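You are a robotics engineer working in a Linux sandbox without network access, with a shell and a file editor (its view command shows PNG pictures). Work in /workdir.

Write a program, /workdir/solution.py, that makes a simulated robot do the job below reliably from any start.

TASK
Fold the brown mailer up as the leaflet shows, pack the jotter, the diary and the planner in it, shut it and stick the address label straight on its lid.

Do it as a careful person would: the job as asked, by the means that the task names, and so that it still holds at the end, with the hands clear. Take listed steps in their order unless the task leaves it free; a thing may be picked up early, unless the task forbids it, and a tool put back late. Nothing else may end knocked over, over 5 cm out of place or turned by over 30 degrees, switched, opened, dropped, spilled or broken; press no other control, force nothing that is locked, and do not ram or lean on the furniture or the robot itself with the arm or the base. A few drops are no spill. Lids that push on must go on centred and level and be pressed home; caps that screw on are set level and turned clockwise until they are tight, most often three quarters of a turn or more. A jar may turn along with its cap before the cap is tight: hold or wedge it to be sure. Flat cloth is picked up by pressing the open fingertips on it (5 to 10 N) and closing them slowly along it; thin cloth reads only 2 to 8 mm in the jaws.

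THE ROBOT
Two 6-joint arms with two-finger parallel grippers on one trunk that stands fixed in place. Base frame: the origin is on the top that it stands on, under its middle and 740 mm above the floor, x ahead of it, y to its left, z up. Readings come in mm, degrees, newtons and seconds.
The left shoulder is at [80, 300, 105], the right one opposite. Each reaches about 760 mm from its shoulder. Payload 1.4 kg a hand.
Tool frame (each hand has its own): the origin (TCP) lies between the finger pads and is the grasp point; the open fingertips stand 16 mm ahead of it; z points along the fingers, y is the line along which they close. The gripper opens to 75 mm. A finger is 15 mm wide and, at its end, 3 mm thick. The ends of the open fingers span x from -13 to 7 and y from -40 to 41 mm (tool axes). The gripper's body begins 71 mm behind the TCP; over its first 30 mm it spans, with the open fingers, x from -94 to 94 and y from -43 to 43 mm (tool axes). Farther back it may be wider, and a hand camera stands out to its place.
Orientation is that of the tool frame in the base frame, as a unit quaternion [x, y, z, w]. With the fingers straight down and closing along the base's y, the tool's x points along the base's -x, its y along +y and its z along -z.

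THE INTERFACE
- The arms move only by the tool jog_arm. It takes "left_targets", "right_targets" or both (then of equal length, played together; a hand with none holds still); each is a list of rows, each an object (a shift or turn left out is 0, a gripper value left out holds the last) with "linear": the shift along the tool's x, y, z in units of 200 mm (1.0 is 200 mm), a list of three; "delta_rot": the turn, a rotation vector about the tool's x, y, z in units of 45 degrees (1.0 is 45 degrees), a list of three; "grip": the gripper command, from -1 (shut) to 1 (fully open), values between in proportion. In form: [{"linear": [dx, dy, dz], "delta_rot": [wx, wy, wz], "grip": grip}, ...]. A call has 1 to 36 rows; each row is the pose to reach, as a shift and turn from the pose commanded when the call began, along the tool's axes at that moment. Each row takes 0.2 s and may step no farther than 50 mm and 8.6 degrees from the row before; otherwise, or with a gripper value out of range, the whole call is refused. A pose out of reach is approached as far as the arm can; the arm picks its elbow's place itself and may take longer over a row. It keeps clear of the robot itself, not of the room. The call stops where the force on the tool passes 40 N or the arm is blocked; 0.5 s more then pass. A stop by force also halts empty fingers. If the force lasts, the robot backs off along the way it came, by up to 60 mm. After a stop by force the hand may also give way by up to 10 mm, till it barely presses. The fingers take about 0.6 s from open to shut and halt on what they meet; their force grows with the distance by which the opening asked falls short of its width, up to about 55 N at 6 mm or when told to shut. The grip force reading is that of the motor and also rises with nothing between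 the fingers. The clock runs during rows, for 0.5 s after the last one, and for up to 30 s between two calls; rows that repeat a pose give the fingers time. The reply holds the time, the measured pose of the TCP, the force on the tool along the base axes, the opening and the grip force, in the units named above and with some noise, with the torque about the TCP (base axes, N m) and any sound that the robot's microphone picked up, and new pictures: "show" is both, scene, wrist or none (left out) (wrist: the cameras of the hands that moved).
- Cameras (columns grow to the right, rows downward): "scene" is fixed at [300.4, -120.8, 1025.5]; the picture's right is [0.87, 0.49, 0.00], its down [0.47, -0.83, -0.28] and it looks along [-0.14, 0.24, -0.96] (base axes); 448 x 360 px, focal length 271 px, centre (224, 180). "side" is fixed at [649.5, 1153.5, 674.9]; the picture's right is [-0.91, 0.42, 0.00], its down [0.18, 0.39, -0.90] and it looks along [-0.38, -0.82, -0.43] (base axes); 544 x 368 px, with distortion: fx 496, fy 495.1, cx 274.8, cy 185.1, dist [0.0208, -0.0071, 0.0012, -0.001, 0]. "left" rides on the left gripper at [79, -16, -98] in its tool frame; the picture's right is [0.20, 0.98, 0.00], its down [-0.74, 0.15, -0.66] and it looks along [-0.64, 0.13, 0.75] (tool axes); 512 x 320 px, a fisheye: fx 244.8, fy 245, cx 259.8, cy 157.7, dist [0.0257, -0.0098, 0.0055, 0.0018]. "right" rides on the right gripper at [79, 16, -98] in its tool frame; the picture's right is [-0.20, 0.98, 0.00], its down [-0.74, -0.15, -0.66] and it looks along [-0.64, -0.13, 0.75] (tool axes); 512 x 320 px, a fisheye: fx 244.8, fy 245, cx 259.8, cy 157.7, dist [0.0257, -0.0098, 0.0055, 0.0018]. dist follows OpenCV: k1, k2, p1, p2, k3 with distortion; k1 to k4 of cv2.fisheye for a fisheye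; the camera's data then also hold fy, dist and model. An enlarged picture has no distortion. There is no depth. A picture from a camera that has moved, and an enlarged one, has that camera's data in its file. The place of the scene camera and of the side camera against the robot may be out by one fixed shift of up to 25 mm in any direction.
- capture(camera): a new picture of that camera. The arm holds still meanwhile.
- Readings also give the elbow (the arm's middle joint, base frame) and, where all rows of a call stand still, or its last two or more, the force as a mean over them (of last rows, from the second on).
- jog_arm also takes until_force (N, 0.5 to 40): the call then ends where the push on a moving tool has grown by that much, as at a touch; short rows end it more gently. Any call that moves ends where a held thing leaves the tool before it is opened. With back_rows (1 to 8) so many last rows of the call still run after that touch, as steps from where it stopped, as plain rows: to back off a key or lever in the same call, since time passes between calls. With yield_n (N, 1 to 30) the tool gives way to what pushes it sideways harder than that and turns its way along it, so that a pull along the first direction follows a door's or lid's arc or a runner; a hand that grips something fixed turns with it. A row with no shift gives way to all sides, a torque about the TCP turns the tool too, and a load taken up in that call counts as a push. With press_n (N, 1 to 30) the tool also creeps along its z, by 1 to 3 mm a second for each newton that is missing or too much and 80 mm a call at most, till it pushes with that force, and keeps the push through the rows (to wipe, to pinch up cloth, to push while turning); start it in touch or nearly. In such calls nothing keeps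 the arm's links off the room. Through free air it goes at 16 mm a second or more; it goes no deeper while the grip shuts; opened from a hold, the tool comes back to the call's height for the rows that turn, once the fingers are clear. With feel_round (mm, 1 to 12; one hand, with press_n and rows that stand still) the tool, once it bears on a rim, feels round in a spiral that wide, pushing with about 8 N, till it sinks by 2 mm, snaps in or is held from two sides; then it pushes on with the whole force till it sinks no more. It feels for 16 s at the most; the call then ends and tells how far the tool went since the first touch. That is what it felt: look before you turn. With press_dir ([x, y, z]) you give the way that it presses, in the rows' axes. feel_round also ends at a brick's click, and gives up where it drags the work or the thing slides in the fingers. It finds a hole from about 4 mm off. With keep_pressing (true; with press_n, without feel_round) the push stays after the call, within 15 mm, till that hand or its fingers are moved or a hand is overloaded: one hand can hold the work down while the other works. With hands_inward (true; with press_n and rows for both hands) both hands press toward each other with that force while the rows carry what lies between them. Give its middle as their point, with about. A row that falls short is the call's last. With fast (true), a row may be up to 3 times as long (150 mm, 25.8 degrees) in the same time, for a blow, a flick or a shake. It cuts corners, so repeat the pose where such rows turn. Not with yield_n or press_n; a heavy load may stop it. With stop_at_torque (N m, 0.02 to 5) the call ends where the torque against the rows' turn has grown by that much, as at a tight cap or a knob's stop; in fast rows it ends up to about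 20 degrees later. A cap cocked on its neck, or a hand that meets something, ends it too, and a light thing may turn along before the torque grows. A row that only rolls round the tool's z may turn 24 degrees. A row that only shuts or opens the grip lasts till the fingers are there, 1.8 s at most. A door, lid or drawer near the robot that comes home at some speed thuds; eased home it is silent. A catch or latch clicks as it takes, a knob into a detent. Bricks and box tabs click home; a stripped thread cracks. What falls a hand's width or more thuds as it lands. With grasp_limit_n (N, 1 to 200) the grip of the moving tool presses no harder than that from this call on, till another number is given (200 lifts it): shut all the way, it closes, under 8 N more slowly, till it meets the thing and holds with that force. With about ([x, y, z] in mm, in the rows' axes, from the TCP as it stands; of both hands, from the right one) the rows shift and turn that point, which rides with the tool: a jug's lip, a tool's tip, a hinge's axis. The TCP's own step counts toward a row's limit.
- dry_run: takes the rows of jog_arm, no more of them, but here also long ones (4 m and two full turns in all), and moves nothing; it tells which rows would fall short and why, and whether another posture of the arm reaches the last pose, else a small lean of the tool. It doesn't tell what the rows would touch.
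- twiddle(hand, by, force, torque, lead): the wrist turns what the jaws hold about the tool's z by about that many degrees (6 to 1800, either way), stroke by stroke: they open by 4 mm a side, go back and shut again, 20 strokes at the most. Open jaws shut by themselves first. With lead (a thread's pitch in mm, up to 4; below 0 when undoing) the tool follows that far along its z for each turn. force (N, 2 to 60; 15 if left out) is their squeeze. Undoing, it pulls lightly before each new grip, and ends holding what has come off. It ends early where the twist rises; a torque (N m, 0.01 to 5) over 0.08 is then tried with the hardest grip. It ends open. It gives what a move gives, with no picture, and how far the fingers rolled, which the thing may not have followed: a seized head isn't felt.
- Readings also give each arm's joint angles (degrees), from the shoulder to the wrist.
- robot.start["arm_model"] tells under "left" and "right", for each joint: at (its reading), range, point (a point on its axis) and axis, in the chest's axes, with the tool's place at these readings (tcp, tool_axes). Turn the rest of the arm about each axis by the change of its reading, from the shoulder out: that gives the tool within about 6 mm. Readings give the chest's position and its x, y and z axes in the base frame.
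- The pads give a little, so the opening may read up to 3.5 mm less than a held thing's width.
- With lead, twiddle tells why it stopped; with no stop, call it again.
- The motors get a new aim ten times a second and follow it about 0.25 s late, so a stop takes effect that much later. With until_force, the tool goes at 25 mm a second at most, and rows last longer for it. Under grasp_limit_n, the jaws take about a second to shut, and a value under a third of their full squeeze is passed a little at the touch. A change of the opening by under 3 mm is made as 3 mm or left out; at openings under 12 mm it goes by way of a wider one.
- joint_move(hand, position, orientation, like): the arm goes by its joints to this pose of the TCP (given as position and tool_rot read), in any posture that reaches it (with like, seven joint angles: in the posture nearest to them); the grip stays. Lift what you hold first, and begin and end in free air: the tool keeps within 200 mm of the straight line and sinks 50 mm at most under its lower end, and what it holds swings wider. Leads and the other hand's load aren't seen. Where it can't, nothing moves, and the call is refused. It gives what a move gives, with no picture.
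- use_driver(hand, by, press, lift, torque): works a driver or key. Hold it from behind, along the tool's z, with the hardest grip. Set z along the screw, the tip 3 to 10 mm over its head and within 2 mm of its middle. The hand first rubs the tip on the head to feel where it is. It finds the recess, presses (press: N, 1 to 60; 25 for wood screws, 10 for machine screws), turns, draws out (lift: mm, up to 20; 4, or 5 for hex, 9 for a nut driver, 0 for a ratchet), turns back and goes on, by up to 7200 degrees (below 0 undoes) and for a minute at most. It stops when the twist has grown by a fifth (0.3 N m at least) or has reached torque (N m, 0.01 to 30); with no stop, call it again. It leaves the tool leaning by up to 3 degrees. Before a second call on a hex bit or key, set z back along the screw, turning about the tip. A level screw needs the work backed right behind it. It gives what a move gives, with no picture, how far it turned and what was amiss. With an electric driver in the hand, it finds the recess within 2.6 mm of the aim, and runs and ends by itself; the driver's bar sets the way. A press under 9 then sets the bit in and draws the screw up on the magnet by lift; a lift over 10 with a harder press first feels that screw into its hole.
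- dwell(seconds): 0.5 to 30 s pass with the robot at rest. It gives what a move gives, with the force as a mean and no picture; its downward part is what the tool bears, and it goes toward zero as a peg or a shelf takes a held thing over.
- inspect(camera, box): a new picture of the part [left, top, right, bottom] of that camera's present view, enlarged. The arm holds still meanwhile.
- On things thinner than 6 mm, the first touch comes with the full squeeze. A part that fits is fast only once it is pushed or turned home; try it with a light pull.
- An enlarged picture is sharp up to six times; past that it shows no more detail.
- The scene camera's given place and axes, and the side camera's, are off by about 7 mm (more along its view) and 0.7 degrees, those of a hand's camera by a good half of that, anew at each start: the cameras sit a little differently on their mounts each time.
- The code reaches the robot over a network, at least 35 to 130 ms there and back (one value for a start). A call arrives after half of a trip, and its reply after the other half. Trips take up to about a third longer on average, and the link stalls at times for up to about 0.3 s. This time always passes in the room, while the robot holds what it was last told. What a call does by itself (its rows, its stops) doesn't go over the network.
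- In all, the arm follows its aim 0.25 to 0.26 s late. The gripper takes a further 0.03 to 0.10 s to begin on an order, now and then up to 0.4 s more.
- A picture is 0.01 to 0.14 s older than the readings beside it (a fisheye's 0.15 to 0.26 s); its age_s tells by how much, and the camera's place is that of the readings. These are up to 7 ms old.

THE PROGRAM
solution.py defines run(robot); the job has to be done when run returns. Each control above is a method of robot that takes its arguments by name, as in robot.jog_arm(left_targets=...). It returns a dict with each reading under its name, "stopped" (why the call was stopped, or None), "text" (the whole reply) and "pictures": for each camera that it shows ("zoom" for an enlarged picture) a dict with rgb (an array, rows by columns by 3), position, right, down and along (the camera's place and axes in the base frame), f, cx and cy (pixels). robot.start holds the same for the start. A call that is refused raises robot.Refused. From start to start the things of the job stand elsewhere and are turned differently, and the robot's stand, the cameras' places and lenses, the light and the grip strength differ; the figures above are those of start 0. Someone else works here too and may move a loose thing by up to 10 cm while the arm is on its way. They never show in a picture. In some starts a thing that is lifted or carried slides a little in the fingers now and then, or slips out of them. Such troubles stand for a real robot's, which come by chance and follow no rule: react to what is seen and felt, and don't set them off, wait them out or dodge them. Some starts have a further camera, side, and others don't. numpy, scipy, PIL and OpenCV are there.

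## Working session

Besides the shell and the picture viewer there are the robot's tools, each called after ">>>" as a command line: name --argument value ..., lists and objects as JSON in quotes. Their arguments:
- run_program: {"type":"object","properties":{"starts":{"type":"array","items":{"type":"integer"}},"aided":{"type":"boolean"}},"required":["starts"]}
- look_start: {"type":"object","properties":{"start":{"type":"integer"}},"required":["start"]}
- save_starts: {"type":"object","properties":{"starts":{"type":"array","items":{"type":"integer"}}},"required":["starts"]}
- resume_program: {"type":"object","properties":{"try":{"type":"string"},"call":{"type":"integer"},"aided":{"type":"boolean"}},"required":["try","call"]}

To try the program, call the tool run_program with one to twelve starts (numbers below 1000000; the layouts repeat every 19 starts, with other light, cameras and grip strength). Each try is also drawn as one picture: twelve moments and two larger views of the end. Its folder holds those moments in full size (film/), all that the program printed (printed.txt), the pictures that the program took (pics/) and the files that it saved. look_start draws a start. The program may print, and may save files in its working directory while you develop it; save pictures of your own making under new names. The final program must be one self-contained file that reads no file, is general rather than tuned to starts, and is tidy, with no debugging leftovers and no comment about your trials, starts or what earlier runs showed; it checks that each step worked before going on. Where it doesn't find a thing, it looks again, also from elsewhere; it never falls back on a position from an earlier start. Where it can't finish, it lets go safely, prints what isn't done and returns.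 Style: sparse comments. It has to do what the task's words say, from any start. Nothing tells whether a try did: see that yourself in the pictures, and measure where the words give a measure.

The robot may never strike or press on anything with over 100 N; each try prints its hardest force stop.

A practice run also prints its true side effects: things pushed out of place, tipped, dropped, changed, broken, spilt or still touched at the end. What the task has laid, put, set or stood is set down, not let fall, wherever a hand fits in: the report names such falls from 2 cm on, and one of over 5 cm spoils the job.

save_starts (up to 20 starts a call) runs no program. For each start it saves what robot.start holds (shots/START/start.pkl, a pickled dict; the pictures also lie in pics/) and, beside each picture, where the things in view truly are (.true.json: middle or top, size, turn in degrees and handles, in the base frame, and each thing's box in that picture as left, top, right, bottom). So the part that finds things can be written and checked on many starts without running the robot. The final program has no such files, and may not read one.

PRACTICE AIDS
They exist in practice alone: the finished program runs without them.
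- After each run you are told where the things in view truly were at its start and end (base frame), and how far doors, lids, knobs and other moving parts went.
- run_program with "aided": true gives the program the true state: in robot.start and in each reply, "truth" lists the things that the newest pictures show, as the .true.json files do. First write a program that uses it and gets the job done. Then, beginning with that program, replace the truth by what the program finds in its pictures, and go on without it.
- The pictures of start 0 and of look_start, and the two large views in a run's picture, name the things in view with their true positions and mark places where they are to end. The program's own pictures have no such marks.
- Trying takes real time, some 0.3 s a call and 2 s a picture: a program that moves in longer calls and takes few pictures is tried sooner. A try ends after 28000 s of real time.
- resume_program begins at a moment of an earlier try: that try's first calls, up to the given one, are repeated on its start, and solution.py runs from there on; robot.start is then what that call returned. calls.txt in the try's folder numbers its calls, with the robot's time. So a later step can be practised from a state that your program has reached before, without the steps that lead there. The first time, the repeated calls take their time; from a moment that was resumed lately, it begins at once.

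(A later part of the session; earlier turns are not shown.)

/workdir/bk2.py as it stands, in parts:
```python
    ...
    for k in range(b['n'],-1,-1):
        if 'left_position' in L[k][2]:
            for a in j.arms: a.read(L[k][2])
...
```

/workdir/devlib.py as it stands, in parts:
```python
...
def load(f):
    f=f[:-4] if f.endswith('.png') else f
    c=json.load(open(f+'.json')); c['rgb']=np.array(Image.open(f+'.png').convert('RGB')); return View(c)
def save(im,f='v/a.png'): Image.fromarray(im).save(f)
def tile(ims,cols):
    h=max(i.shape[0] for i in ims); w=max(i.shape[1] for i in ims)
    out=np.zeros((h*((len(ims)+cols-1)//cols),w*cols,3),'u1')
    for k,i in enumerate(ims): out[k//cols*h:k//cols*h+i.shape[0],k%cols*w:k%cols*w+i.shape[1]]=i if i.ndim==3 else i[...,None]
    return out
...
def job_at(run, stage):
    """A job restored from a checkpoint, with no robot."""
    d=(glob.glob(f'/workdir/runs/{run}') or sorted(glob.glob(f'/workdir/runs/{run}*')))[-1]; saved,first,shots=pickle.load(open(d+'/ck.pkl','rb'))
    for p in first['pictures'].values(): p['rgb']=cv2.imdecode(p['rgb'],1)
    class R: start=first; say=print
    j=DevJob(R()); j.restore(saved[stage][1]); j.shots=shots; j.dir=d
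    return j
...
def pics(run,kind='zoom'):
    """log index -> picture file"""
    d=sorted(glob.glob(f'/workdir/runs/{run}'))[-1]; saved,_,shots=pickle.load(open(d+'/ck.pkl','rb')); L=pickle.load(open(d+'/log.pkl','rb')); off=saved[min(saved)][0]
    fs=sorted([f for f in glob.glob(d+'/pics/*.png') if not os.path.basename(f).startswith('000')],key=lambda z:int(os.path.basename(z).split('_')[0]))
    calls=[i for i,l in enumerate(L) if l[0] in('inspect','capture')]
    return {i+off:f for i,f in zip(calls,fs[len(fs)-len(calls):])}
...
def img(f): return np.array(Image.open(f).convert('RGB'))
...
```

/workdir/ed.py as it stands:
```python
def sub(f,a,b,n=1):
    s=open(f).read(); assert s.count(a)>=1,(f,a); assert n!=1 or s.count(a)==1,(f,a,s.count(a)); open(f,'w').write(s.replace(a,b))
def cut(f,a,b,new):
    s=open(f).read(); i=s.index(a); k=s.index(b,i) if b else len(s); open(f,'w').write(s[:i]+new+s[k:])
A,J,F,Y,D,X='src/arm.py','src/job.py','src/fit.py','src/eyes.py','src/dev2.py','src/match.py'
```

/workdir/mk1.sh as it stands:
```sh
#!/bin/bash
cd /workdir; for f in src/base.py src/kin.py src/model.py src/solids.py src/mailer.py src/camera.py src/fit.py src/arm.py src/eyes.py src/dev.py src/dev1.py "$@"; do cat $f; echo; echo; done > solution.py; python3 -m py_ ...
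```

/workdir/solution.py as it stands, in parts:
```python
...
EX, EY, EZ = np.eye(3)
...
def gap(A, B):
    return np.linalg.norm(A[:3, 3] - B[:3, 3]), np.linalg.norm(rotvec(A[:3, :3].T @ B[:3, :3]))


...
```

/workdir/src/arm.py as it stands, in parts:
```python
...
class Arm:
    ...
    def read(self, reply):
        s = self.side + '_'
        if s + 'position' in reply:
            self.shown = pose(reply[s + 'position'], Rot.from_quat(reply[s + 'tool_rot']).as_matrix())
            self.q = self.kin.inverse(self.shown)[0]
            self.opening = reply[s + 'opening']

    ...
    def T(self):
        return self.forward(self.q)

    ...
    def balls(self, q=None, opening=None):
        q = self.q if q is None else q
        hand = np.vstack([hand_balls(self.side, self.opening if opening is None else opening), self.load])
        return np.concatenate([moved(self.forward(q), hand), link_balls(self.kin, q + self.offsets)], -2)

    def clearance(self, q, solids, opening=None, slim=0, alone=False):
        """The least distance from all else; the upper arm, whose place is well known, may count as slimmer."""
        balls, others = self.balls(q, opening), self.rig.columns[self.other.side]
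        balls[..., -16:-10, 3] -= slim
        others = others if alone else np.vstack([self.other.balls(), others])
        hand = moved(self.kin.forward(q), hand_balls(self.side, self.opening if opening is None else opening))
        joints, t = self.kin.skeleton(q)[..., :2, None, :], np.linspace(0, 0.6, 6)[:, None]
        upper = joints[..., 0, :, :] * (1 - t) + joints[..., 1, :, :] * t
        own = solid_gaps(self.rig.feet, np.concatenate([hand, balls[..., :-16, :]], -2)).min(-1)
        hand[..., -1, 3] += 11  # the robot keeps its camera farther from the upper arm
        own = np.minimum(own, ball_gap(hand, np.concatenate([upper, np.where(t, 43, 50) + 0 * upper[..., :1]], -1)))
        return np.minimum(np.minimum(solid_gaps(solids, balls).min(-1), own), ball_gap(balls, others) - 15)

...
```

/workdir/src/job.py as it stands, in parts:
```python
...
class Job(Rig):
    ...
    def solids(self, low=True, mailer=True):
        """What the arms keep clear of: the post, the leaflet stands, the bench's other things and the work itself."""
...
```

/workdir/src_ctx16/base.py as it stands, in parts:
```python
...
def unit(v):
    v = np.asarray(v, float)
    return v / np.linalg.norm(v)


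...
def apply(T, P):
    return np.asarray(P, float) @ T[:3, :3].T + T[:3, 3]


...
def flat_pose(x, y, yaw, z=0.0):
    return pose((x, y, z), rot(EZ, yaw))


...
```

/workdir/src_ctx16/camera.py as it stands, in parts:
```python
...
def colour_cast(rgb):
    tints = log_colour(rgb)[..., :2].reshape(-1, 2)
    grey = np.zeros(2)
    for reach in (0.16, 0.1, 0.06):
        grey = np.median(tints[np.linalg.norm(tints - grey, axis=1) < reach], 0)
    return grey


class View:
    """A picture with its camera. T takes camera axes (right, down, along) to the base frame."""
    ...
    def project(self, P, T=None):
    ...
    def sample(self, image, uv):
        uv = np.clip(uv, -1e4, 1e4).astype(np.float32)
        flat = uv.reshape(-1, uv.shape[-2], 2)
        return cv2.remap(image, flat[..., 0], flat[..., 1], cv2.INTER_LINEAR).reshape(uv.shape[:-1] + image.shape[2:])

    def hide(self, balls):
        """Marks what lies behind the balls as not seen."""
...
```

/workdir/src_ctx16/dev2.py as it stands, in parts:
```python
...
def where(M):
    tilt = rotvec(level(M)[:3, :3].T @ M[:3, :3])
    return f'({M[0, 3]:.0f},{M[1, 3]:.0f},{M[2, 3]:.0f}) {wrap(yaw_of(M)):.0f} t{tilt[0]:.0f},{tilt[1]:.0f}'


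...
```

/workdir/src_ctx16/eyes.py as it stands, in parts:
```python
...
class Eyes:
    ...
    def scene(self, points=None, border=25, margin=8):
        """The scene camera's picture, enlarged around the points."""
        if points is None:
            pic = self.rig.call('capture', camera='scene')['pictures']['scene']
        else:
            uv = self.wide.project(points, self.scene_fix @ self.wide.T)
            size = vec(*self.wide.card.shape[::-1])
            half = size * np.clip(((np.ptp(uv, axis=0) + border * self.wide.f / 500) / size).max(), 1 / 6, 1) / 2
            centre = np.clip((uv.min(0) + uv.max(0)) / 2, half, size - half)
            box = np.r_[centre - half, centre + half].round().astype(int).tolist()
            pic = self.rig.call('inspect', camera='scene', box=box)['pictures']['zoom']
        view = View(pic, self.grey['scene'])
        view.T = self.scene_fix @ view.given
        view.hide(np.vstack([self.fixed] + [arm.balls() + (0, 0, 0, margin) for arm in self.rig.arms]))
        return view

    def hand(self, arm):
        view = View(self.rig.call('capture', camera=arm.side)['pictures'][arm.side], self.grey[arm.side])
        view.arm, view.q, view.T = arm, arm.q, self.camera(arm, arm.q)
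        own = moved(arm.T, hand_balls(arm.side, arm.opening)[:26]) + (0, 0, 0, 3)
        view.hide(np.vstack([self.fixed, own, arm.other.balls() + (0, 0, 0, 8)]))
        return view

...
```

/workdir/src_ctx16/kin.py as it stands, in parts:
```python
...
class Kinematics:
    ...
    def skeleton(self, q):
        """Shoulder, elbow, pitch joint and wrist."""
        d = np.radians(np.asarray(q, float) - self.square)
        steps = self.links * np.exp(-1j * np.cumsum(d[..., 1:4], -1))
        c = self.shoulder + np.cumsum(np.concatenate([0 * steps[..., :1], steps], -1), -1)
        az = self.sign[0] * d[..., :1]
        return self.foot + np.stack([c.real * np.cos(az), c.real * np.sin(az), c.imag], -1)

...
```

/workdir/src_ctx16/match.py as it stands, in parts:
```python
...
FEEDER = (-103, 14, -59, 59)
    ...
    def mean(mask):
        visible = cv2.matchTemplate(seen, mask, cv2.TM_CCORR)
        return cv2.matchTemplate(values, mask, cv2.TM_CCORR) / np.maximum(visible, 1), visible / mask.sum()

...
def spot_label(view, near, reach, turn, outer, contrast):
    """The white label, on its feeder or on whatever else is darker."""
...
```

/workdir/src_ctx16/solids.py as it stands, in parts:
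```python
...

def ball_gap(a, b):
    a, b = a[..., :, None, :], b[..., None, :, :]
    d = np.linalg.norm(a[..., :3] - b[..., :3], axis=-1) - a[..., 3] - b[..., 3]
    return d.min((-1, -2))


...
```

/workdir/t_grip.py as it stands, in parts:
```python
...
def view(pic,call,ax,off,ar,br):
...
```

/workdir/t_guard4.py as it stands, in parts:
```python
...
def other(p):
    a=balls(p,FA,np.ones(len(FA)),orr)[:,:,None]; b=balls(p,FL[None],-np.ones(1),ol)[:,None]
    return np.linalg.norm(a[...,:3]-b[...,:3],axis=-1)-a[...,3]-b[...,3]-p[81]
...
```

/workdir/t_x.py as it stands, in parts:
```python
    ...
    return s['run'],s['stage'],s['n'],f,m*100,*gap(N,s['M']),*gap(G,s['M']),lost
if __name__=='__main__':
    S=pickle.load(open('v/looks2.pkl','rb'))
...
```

View /workdir/v/b.png

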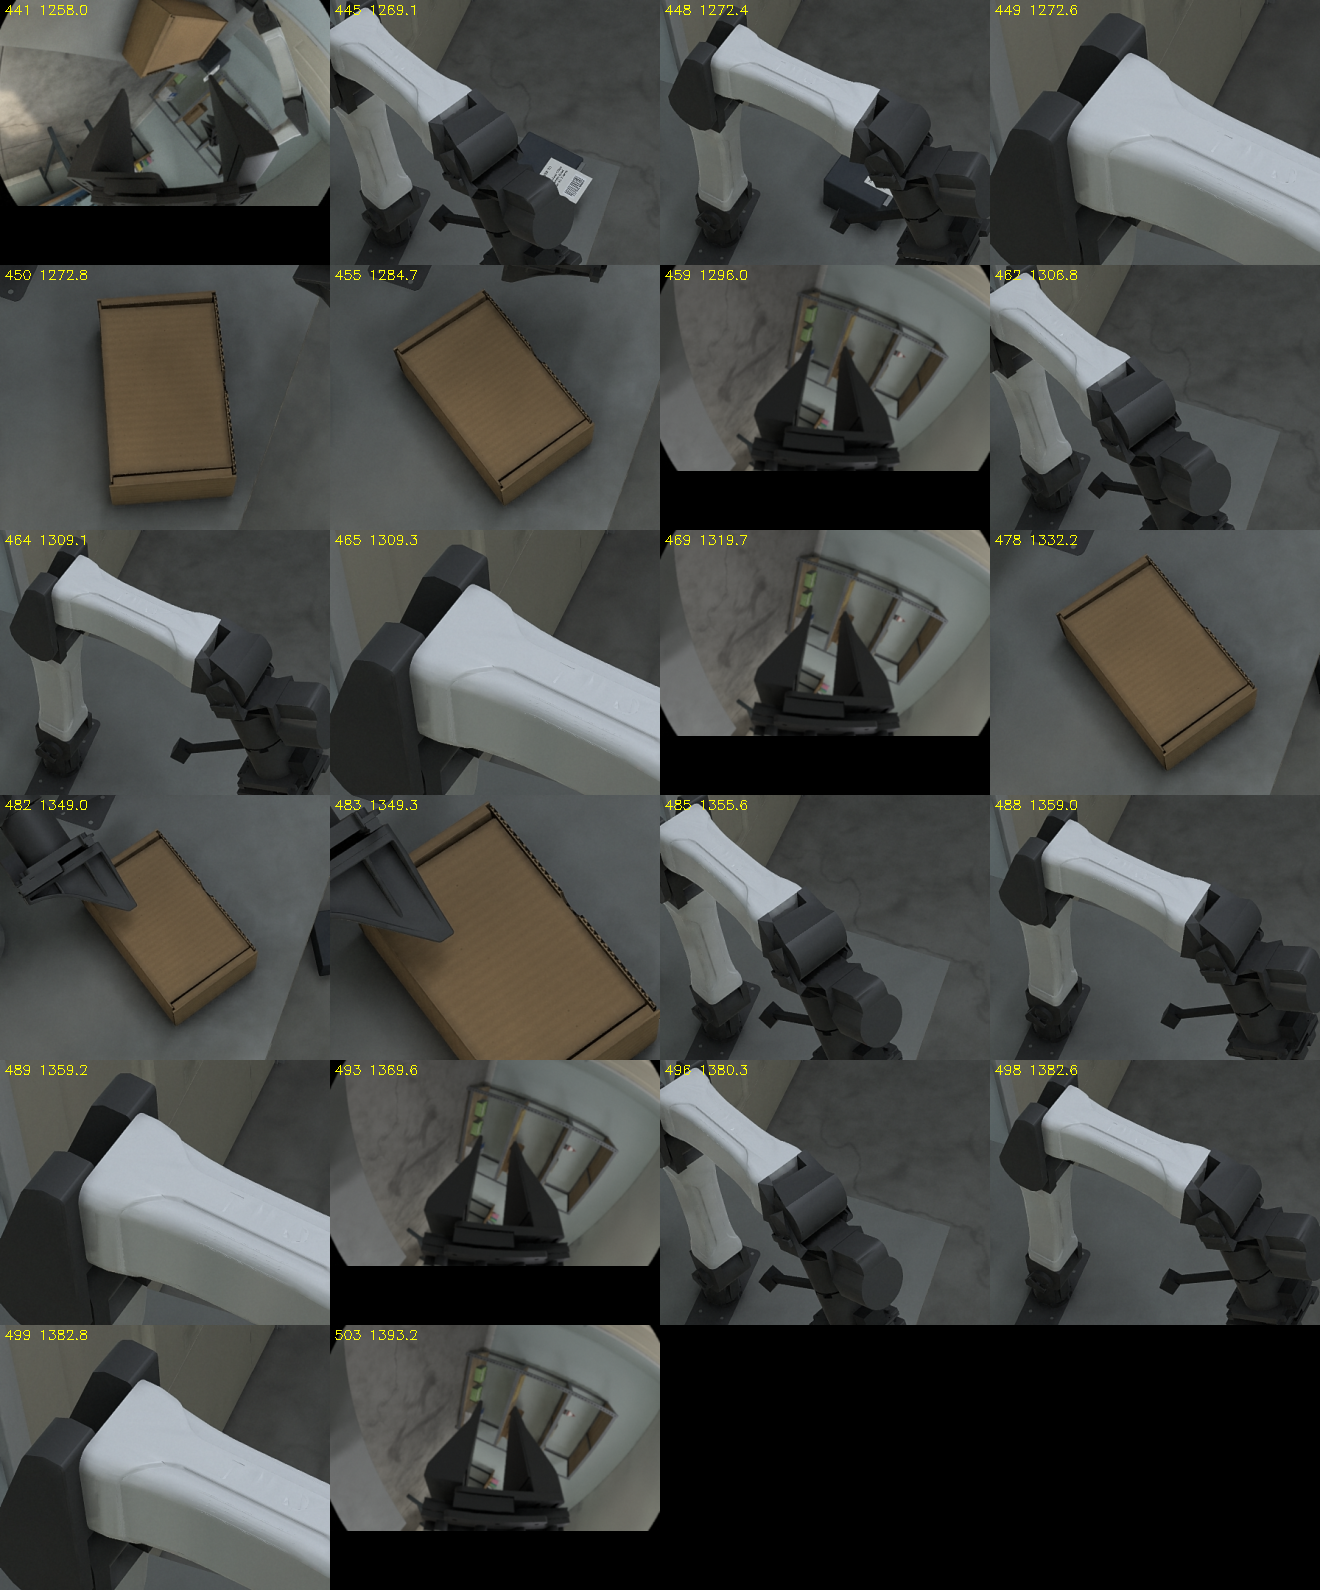

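View /workdir/v/a.png

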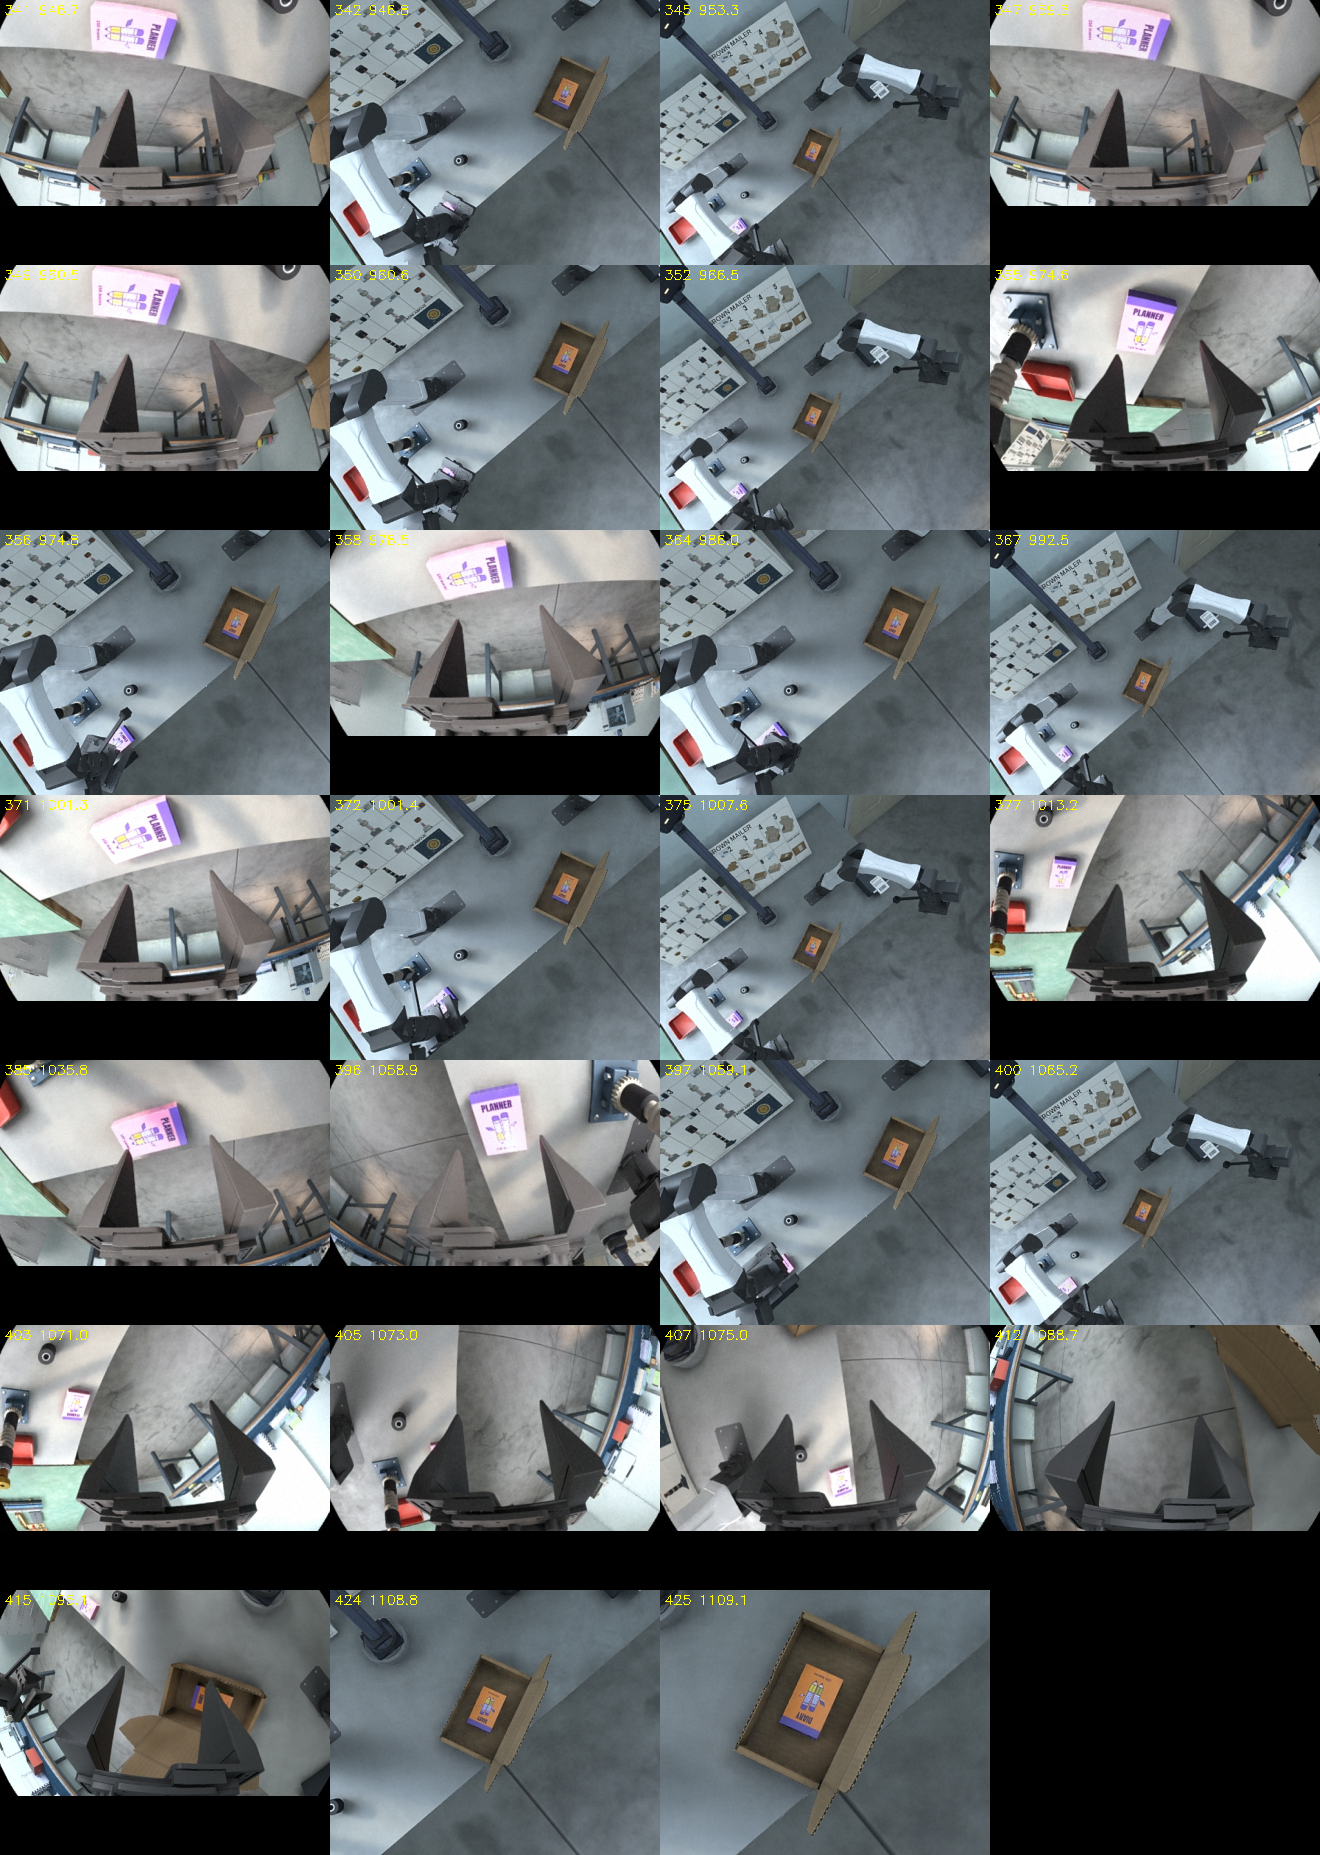

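```bash
cd /workdir && cat t_bk2.py; cat > e1.py <<'E'
from devlib import *
d='runs/091_start188/pics/'
ims=[]
for n in ('384_right','390_right','396_right','398_right','404_right','407_right','420_right','426_right','434_right','445_right','453_right','388_scene','405_zoom','413_zoom'):
    rgb=img(d+n+'.png'); R,G,B=[rgb[...,i].astype(int) for i in range(3)]
    m=(R>200)&(R-G>10)&(B-G>5)
    v=load(d+n); g=colour_cast(img(d+'000_'+('right' if 'right' in n else 'scene')+'.png'))
    print(n,m.sum(),np.percentile(rgb[m],[15,50,85],axis=0).astype(int).tolist() if m.any() else '',np.round(g*100))
E
python3 e1.py; cat runs/091_start187/pics/000_scene.json; cat runs/091_start188/pics/000_scene.json
```

```text
from devlib import *
B=[b for b in pickle.load(open('v/books2.pkl','rb')) if b['cam']!='scene' and b['name'] in b['books'] and not (b['run']=='088_start164' and b['n']>335)]
def gained(s,g):
    c=json.load(open(s['file'][:-4]+'.json')); im=np.array(Image.open(s['file']).convert('RGB')); c['rgb']=np.uint8(np.clip(im*float(g),0,255)); v=View(c,s['grey']); v.T=s['T']
    v.clear=np.unpackbits(s['clear'])[:v.card.size].reshape(v.card.shape).astype('f4'); return v
for g in map(float,sys.argv[1:]):
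  res=[]
  for b in B[::1 if g==1 else 3]:
    v=gained(b,g); t=b['books'][b['name']]
    T=spot_book(v,b['name'],t@flat_pose(9,-7,0),60,0.0,[T for n,T in b['books'].items() if n!=b['name']])
    e=inv(t)@T if T is not None else None
    res.append((spot_book.score,b['run'],b['n'],b['name'],b['kind'],(v.rgb[...,0]>248).mean(),None if e is None else (round(e[0,3]),round(e[1,3]),round(wrap(2*yaw_of(e))/2))))
  print('gain',g,len(res),{n:(sum(r[0]<.55 for r in res if r[3]==n),sum(r[0]>=.55 and (abs(r[6][0])>7 or abs(r[6][1])>9 or abs(r[6][2])>7) for r in res if r[3]==n)) for n in COVERS})
  if g==1:
    for r in sorted(res)[:12]: print('%.2f'%r[0],*r[1:5],'%.2f'%r[5],r[6])
384_right 4832 [[229, 204, 238], [253, 237, 254], [255, 242, 255]] [-0.  1.]
390_right 5926 [[239, 208, 237], [254, 235, 254], [255, 242, 255]] [-0.  1.]
396_right 6760 [[237, 204, 230], [247, 226, 248], [250, 233, 252]] [-0.  1.]
398_right 4270 [[231, 201, 235], [254, 231, 253], [255, 242, 255]] [-0.  1.]
404_right 2910 [[236, 203, 243], [255, 236, 255], [255, 242, 255]] [-0.  1.]
407_right 3245 [[222, 192, 231], [252, 224, 250], [255, 242, 255]] [-0.  1.]
420_right 2014 [[219, 188, 227], [250, 222, 251], [255, 238, 255]] [-0.  1.]
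426_right 939 [[231, 201, 241], [254, 236, 255], [255, 242, 255]] [-0.  1.]
434_right 4731 [[230, 175, 222], [253, 220, 249], [255, 236, 255]] [-0.  1.]
445_right 3540 [[233, 209, 242], [251, 236, 254], [255, 240, 255]] [-0.  1.]
453_right 491 [[216, 187, 226], [244, 219, 249], [255, 238, 255]] [-0.  1.]
388_scene 228 [[219, 166, 173], [240, 190, 207], [249, 229, 255]] [-9. -4.]
405_zoom 261 [[219, 192, 212], [237, 216, 255], [248, 230, 255]] [-9. -4.]
413_zoom 130 [[215, 169, 177], [229, 200, 213], [244, 223, 255]] [-9. -4.]
{"position": [428.4, -216.1, 1019.3], "right": [0.9369, 0.3497, 0.0], "down": [0.3249, -0.8704, -0.37], "along": [-0.1294, 0.3466, -0.929], "f": 347.8, "cx": 224.0, "cy": 180.0, "age_s": 0.067}{"position": [388.5, 70.0, 1072.4], "right": [0.6528, 0.7575, 0.0], "down": [0.7459, -0.6429, -0.174], "along": [-0.1318, 0.1136, -0.9848], "f": 293.7, "cx": 224.0, "cy": 180.0, "age_s": 0.113}
```

```bash
cd /workdir && sed -n 1,145p src/dev2.py | cut -c1-210; sed -n 60,90p devlib.py | cut -c1-220; grep -l "books2" *.py
```

```text
import base64, traceback
TRUE_NAMES = {'front wall': 'front', 'back wall': 'back', 'lid': 'lid', 'tuck': 'tuck', 'lid tuck': 'tuck', 'tuck flap': 'tuck'}
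for _w, _s in (('right', '+'), ('left', '-')):
    for _a, _b in (('front ear', 'front ear'), ('back ear', 'back ear'), ('outer wall', 'outer'), ('wall top', 'top'), ('inner wall', 'inner'), ('lid wing', 'wing')):
        TRUE_NAMES[f'{_w} {_a}'] = _b + _s


def true_state(truth, M0, folds0):
    folds, lines, centre, yaw = dict(folds0), [], None, None
    for t in truth:
        n = t['name']
        if n == 'brown mailer':
            centre, yaw = np.array(t['centre']), t['yaw'] - 90
        elif n.startswith('brown mailer') and 'now' in t:
            k = TRUE_NAMES.get(n[13:]) or ('tuck' if 'tuck' in n else 'lid')
            folds[k] = t['now']
            lines.append((k, np.array(t['pivot']), np.array(t['axis'])))

    seen = [l[0] for l in lines]
    hidden = sorted({PANELS[k][0] for k in seen} | {PANELS[PANELS[k][0]][0] for k in seen if PANELS[k][0] != 'base'} - {'base'})
    hidden = [k for k in hidden if k not in seen and k != 'base']
    start = np.array([folds.get(k, 0.0) for k in hidden])

    def make(p):
        folds.update(zip(hidden, start + p[6:]))
        return pose(p[:3], from_rotvec(p[3:6]) @ M0[:3, :3])

    def errors(p):
        M = make(p)
        P = panel_poses(M, folds)
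        out = [0.01 * (p[:3] - M0[:3, 3]), 0.01 * p[3:6], 0.03 * p[6:]]
        if centre is not None:
            out.append(apply(M, (0, 0, 1.5)) - centre)
        for k, pivot, axis in lines:
            parent, point, a, _ = PANELS[k]
            a = P[parent][:3, :3] @ a
            out += [np.cross(apply(P[parent], (*point, 1.5)) - pivot, a), 80 * (a - axis)]
        return np.concatenate(out)
    fit = least_squares(errors, np.r_[M0[:3, 3], np.full(3 + len(hidden), 0.01)], loss='soft_l1')
    return make(fit.x), folds, seen + hidden



def brief(folds, names=None):
    return ' '.join(f"{''.join(w[0] for w in k.split())}{k[-1] if k[-1] in '+-' else ''}={v:.0f}".replace('t=', 'tk=') for k, v in folds.items() if abs(v) > 2 and (names is None or k in names))


def where(M):
    tilt = rotvec(level(M)[:3, :3].T @ M[:3, :3])
    return f'({M[0, 3]:.0f},{M[1, 3]:.0f},{M[2, 3]:.0f}) {wrap(yaw_of(M)):.0f} t{tilt[0]:.0f},{tilt[1]:.0f}'


class DevJob(Job):
    def __init__(self, robot):
        self.say, self.shots, self.gauge = robot.say, [], np.eye(4)
        super().__init__(robot)

    def note(self, *a):
        self.say('#', *a)

    def call(self, name, **kw):
        r = super().call(name, **kw)
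        if r.get('truth'):
            self.truth = r['truth']
        if name in ('jog_arm', 'joint_move'):
            extra = {k[:20]: str(v)[:90] for k, v in r.items() if not k.startswith(('left_', 'right_', 'stops so', 'stopped in', 'chest', 'text', 'truth', 'pictures', 'clock', 'left joints', 'right joints')) an
            for h in self.arms:
                if h.side + '_targets' in kw or kw.get('hand') == h.side:
                    self.say('!' if extra else h.side[0], r['clock'], np.round(h.T[:3, 3]).astype(int), 'e', np.round(h.T[:3, 3] - h.goal[:3, 3]).astype(int), round(gap(h.T, h.goal)[1]), 'F', np.round(r.get(h.s
        return r

    def thing(self, name):
        return next((t for t in getattr(self, 'truth', ()) if t['name'] == name), None)

    def survey(self):
        super().survey()
        t = self.thing('brown mailer')
        if t:
            self.gauge = self.M @ inv(flat_pose(*t['centre'][:2], t['yaw'] - 90))
        self.note('gauge', where(self.gauge))

    def book_error(self, name, T):
        t = self.thing(name)
        return t and T is not None and where(inv(self.gauge @ flat_pose(*t['centre'][:2], t['yaw'])) @ T)

    def label_error(self):
        t = self.thing('address label')
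        return t and where(inv(self.gauge @ flat_pose(*t['centre'][:2], t['yaw'] - 90, 75)) @ self.label)

    def look(self, *free, **kw):
        before = self.M, dict(self.folds)
        super().look(*free, **kw)
        if not hasattr(self, 'truth') or not self.thing('brown mailer'):
            return self.note('look', self.robot.n + OFFSET + 1, 'is', where(self.M), misfit(self.view, self.M, self.folds) * 100)
        M, folds, names = true_state(self.truth, inv(self.gauge) @ self.M, self.folds)
        M, view = self.gauge @ M, self.view
        off = {k: self.folds.get(k, 0) - folds[k] for k in names if k in self.creases and 'ear' not in k and abs(self.folds.get(k, 0) - folds[k]) > 4}
        self.note('look', self.robot.n + OFFSET + 1, 'was', where(before[0]), 'is', where(M), brief(folds, names), f'| m{misfit(self.view, self.M, self.folds) * 100:.0f} err', where(inv(M) @ self.M), brief(off)
        self.shots.append(dict(n=self.robot.n + OFFSET + 1, stage=self.stage, T=view.T, clear=np.packbits(view.clear > .5), grey=self.eyes.grey['scene'], before=before, M=M, folds=dict(folds), names=names, free

    KEEP = ('offsets', 'place', 'mount', 'told', 'goal', 'load', 'bears', 'shown', 'q', 'opening')

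    def state(self):
        own = {k: v for k, v in self.__dict__.items() if k not in ('robot', 'start', 'left', 'right', 'arms', 'eyes', 'say', 'view', 'shots', 'reply', 'truth', 'feet')}
        return pickle.dumps((own, [{k: getattr(a, k) for k in self.KEEP} for a in self.arms], self.eyes.scene_fix))

    def restore(self, data):
        own, arms, self.eyes.scene_fix = pickle.loads(data)
        self.__dict__.update(own)
        for a, d in zip(self.arms, arms):
            a.__dict__.update(d)


def run(robot):
    rec = Recorder(robot)
    saved, job = {}, None
    if RESUME:
        rec.start = pickle.loads(base64.b64decode(FIRST))
        for p in rec.start['pictures'].values():
            p['rgb'] = cv2.imdecode(p['rgb'], 1)
    try:
        job = DevJob(rec)
        if RESUME:
            job.restore(base64.b64decode(RESUME))
        for i, (step, *args) in enumerate(sum(job.plan().values(), [])):
            if i < BEGIN:
                continue
            saved[i] = (rec.n + OFFSET, job.state())
            if i >= END:
                break
            job.stage = step.__name__ + str([a for a in args if not isinstance(a, Arm)] or '')
            rec.say('#### stage', i, job.stage, time.strftime('%H:%M:%S'))
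            job.attempt(step, *args)
        else:
            saved[i + 1] = (rec.n + OFFSET, job.state())
    except Exception:
        rec.say('#', traceback.format_exc()[-500:], time.strftime('%H:%M:%S'))
        print('EXC')
        for arm in job.arms[::-1]:
            job.free(arm)
    finally:
        first = {k: v for k, v in rec.start.items() if k != 'truth'}
        first['pictures'] = {c: {**p, 'rgb': cv2.imencode('.jpg', np.asarray(p['rgb']))[1]} for c, p in first['pictures'].items()}
        pickle.dump((saved, first, job.shots if job else []), open('ck.pkl', 'wb'))
        rec.close()
    out=[]
    for run in runs:
      for d in sorted(glob.glob(f'/workdir/runs/{run}*')):
        if not os.path.exists(d+'/ck.pkl'): continue
        saved,_,shots=pickle.load(open(d+'/ck.pkl','rb')); L=pickle.load(open(d+'/log.pkl','rb'))
        off=saved[min(saved)][0]
        zs=[(z,json.load(open(z[:-4]+'.json'))) for z in sorted(glob.glob(d+'/pics/*zoom.png'),key=lambda z:int(os.path.basename(z).split('_')[0]))]
        calls=[i for i,l in enumerate(L) if l[0]=='inspect']; zs=zs[len(zs)-len(calls):]
        for s in shots:
            i=s['n']-off-1
            if i not in calls: continue
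            z,c=zs[calls.index(i)]
            if abs(c['cx']-L[i][2]['pictures']['zoom']['cx'])>.2: print('mismatch',d,s['n']); continue
            out.append({**s,'file':z,'run':os.path.basename(d)})
    return out
def view_of(s):
    c=json.load(open(s['file'][:-4]+'.json')); c['rgb']=np.array(Image.open(s['file']).convert('RGB')); v=View(c,s['grey']); v.T=s['T']
    v.clear=np.unpackbits(s['clear'])[:v.card.size].reshape(v.card.shape).astype('f4'); return v
bk2.py
t_bk2.py
```

```bash
cd /workdir && cat > lb.py <<'E'
from devlib import *
def bench_views(run):
    j=job_at(run,26); saved=pickle.load(open(j.dir+'/ck.pkl','rb'))[0]; off=saved[min(saved)][0]; L=pickle.load(open(j.dir+'/log.pkl','rb')); P=pics(run)
    label=pickle.loads(saved[27][1])[0]['label']
    out=[]
    for n in sorted(P):
        if saved[26][0]<=n<saved[27][0]:
            r=L[n-off][2]
            for m in range(n-off,-1,-1):
                if 'left_position' in L[m][2]: [a.read(L[m][2]) for a in j.arms]; break
            out.append((P[n],[a.q for a in j.arms]))
    return j,label,out
def mk(j,f,q,margin):
    c=json.load(open(f[:-4]+'.json')); c['rgb']=img(f); v=View(c,j.eyes.grey['scene']); v.T=j.eyes.scene_fix@v.given
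    for a,x in zip(j.arms,q): a.q=x
    v.hide(np.vstack([j.eyes.fixed]+[a.balls()+(0,0,0,margin) for a in j.arms])); return v
if __name__=='__main__':
    ims=[]
    for s in range(168,180):
        j,label,V=bench_views(f'089_start{s}')
        v=mk(j,*V[0],8); im=(v.rgb*(0.45+0.55*v.clear[...,None])).astype('u1')
        for p in j.left.kin.skeleton(j.left.q+j.left.offsets): cv2.circle(im,tuple(v.project(p).astype(int).tolist()),3,(255,0,0),-1)
        cv2.putText(im,f'{s} {len(V)} {np.round(v.T[:3,3])}',(4,14),0,0.45,(255,255,0),1); ims.append(cv2.resize(im,(336,270)))
    save(tile(ims,4)); print(j.left.kin.links,j.left.kin.shoulder,j.left.kin.foot)
E
python3 lb.py
```

```text
[ -0.+264.j 245. +60.j  -0. -74.j] (20.000249870663588+104.8j) [ 60.1 299.9   0. ]
```

View /workdir/v/a.png

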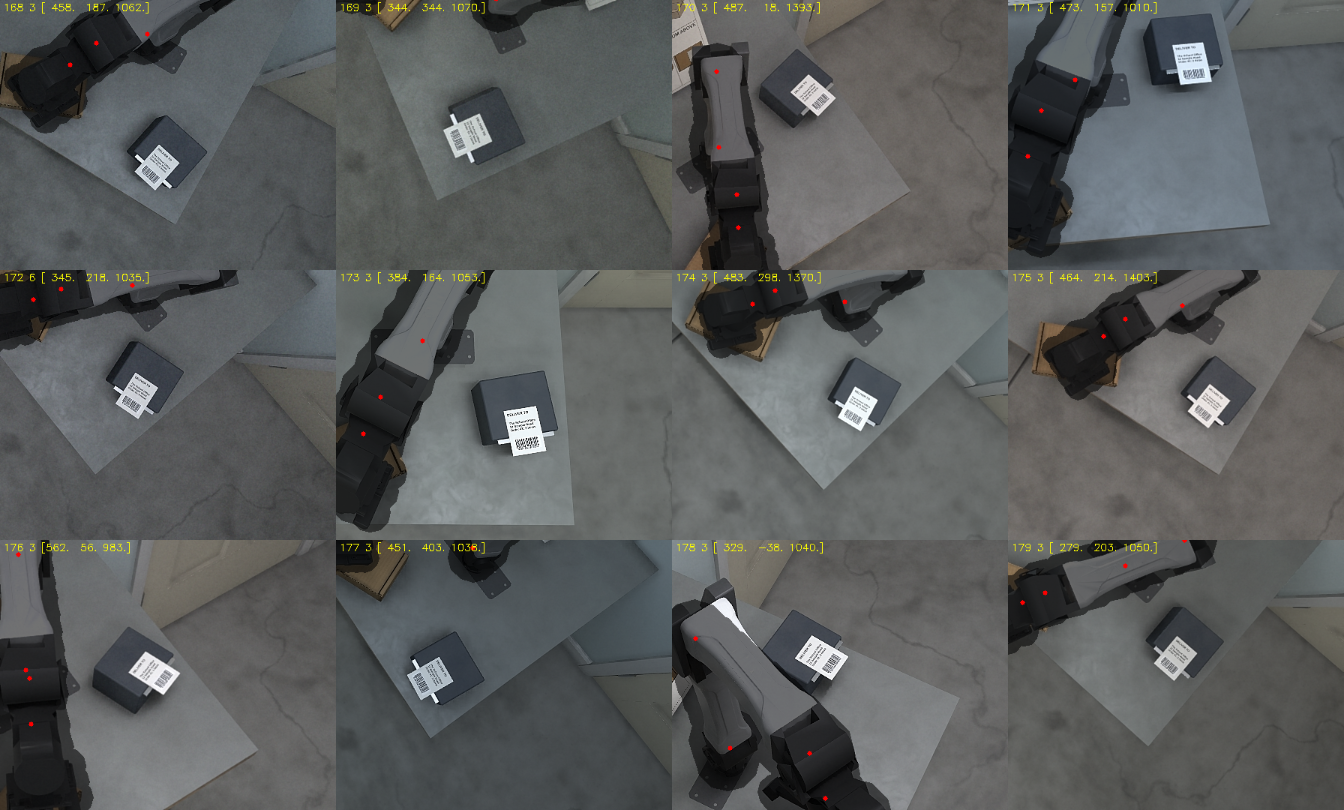

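```bash
cd /workdir && python3 - <<'E'
from ed import *
sub('src/solids.py','''def ball_gap(a, b):''','''def forearm_balls(kin, q):
    """The forearm sets out from beside the elbow, where it hides more than the line between its joints would."""
    shoulder, elbow, end, _ = kin.skeleton(q)
    corner = elbow + 0.23 * np.cross(end - elbow, unit(np.cross(EZ, shoulder - kin.foot)))
    return np.array([(*(corner + t * (end - corner)), 38) for t in (0.05, 0.2, 0.35, 0.5)])


def ball_gap(a, b):''')
sub(Y,"""        view.hide(np.vstack([self.fixed] + [arm.balls() + (0, 0, 0, margin) for arm in self.rig.arms]))
""","""        view.hide(np.vstack([self.fixed] + [arm.shape() + (0, 0, 0, margin) for arm in self.rig.arms]))
""")
sub(Y,"arm.other.balls() + (0, 0, 0, 8)]))","arm.other.shape() + (0, 0, 0, 8)]))")
sub(A,"""    def clearance(self, q, solids""","""    def shape(self):
        return np.vstack([self.balls(), forearm_balls(self.kin, self.q + self.offsets)])

    def clearance(self, q, solids""")
open(X,'a').write('''

def printed(view, T):
    """How strongly dark print shows within a label's outline."""
    uv = view.project(apply(T, np.stack([*np.mgrid[-34:35, -23:24], np.zeros((69, 47))], -1)))
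    light = view.sample(view.light, uv)
    return float(np.mean(cv2.morphologyEx(light, cv2.MORPH_BLACKHAT, np.ones((25, 25))) * view.sample(view.clear, uv)))
''')
E
sed -i 's/a.balls()+(0,0,0,margin)/a.shape()+(0,0,0,margin)/' lb.py; cat > e1.py <<'E'
from lb import *
ims=[]
for d in sorted(glob.glob('runs/08[5689]_start*')):
    run=d[5:]
    try: j,label,V=bench_views(run)
    except Exception as e: continue
    out=[]
    for k,(f,q) in enumerate(V):
        v=mk(j,f,q,25 if k==0 else 8)
        if k==0:
            T=spot_label(v,flat_pose(190,560,0,75),210,60,[FEEDER],0.5)
            out.append('wide %.2f %s'%(spot_label.score,T is not None and '%.0f p%.2f'%(gap(T,label)[0],printed(v,T))))
            v8=mk(j,f,q,8)
            if v8.T[1,3]<60: ims.append(cv2.resize((v8.rgb*(0.45+0.55*v8.clear[...,None])).astype('u1'),(336,270)))
        elif k==1: out.append('next p%.2f'%printed(v,label))
    print(run,np.round(v.T[:3,3]),*out)
save(tile(ims[:12],4))
d='runs/091_start187/pics/'
for n in ('500_zoom','501_zoom','502_zoom','514_zoom','517_zoom','518_zoom'):
    v=load(d+n); T=spot_label(v,flat_pose(190,560,0,75),210,60,[FEEDER],0.3)
    print(n,spot_label.score,T is not None and (where(T),printed(v,T)))
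E
python3 e1.py
```

```text
085_start104 [ 512.  -19. 1028.] wide 0.81 1 p0.14 next p0.12
085_start107 [ 393.  290. 1006.] wide 0.81 0 p0.14 next p0.14
085_start118 [ 318.  349. 1043.] wide 0.74 0 p0.16 next p0.16
085_start125 [ 406.  306. 1060.] wide 0.69 0 p0.13 next p0.13
085_start126 [ 327.  138. 1016.] wide 0.83 1 p0.12 next p0.13
085_start128 [437. 232. 992.] wide 0.77 0 p0.15 next p0.15
085_start131 [ 397.  181. 1062.] wide 0.76 1 p0.12 next p0.13
085_start135 [528. 245. 994.] wide 0.81 0 p0.15 next p0.15
085_start61 [ 333.  191. 1057.] wide 0.63 1 p0.11 next p0.11
085_start63 [ 416.  248. 1088.] wide 0.66 0 p0.15 next p0.18
085_start72 [ 492. -175. 1369.] wide 0.76 1 p0.15 next p0.16
086_start140 [ 722.  101. 1302.] wide 0.87 1 p0.14 next p0.13
086_start141 [ 373.  170. 1041.] wide 0.79 0 p0.15 next p0.14
086_start142 [ 445.  128. 1059.] wide 0.74 1 p0.13 next p0.11
086_start143 [ 550.   72. 1059.] wide 0.82 0 p0.15 next p0.16
086_start144 [ 430. -169. 1033.] wide 0.77 2 p0.10 next p0.11
086_start148 [ 486.   43. 1071.] wide 0.79 1 p0.15 next p0.14
086_start149 [ 570.  304. 1383.] wide 0.74 1 p0.14 next p0.14
086_start151 [ 238.   70. 1080.] wide 0.80 0 p0.13 next p0.12
086_start153 [553. 180. 975.] wide 0.79 0 p0.14 next p0.13
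086_start155 [ 347.  194. 1031.] wide 0.70 0 p0.14 next p0.13
086_start57 [ 288.   98. 1051.] wide 0.80 0 p0.16 next p0.16
088_start156 [ 528.  188. 1366.] wide 0.81 0 p0.16 next p0.17
088_start157 [560.  95. 990.] wide 0.74 0 p0.13 next p0.11
088_start158 [ 379.  252. 1067.] wide 0.69 1 p0.13 next p0.13
088_start159 [ 423.  182. 1026.] wide 0.87 0 p0.16 next p0.16
088_start160 [ 484.  157. 1012.] wide 0.83 1 p0.13 next p0.14
088_start161 [ 533.  -19. 1391.] wide 0.65 1 p0.14 next p0.15
088_start162 [ 542.   87. 1067.] wide 0.78 0 p0.13 next p0.12
088_start163 [ 443.  262. 1050.] wide 0.71 0 p0.13 next p0.12
088_start165 [ 332.  160. 1031.] wide 0.75 1 p0.11 next p0.13
088_start166 [ 509.  238. 1341.] wide 0.75 1 p0.15 next p0.13
088_start167 [ 496.   15. 1065.] wide 0.83 1 p0.16 next p0.15
089_start168 [ 458.  187. 1062.] wide 0.72 0 p0.16 next p0.18
089_start169 [ 344.  344. 1070.] wide 0.67 1 p0.14 next p0.13
089_start170 [ 487.   18. 1393.] wide 0.75 0 p0.13 next p0.14
089_start171 [ 473.  157. 1010.] wide 0.87 1 p0.14 next p0.13
089_start172 [ 345.  218. 1035.] wide 0.71 0 p0.16 next p0.18
089_start173 [ 384.  164. 1053.] wide 0.74 0 p0.16 next p0.18
089_start174 [ 483.  298. 1370.] wide 0.67 0 p0.12 next p0.12
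089_start175 [ 464.  214. 1403.] wide 0.68 0 p0.12 next p0.12
089_start176 [562.  56. 983.] wide 0.76 0 p0.13 next p0.11
089_start177 [ 451.  403. 1038.] wide 0.70 0 p0.15 next p0.17
089_start178 [ 329.  -38. 1040.] wide 0.79 0 p0.16 next p0.13
089_start179 [ 279.  203. 1050.] wide 0.71 1 p0.13 next p0.13
500_zoom 0.19712257 False
501_zoom 0.45547247 ('(-29,656,75) -23 t0,0', 0.009397666901350021)
502_zoom -9 False
514_zoom 0.48545933 ('(47,349,75) 62 t0,0', 0.022267254069447517)
517_zoom 0.49382925 ('(-28,657,75) -20 t0,0', 0.00857961643487215)
518_zoom 0.5316963 ('(-28,658,75) -18 t0,0', 0.009955223649740219)
```

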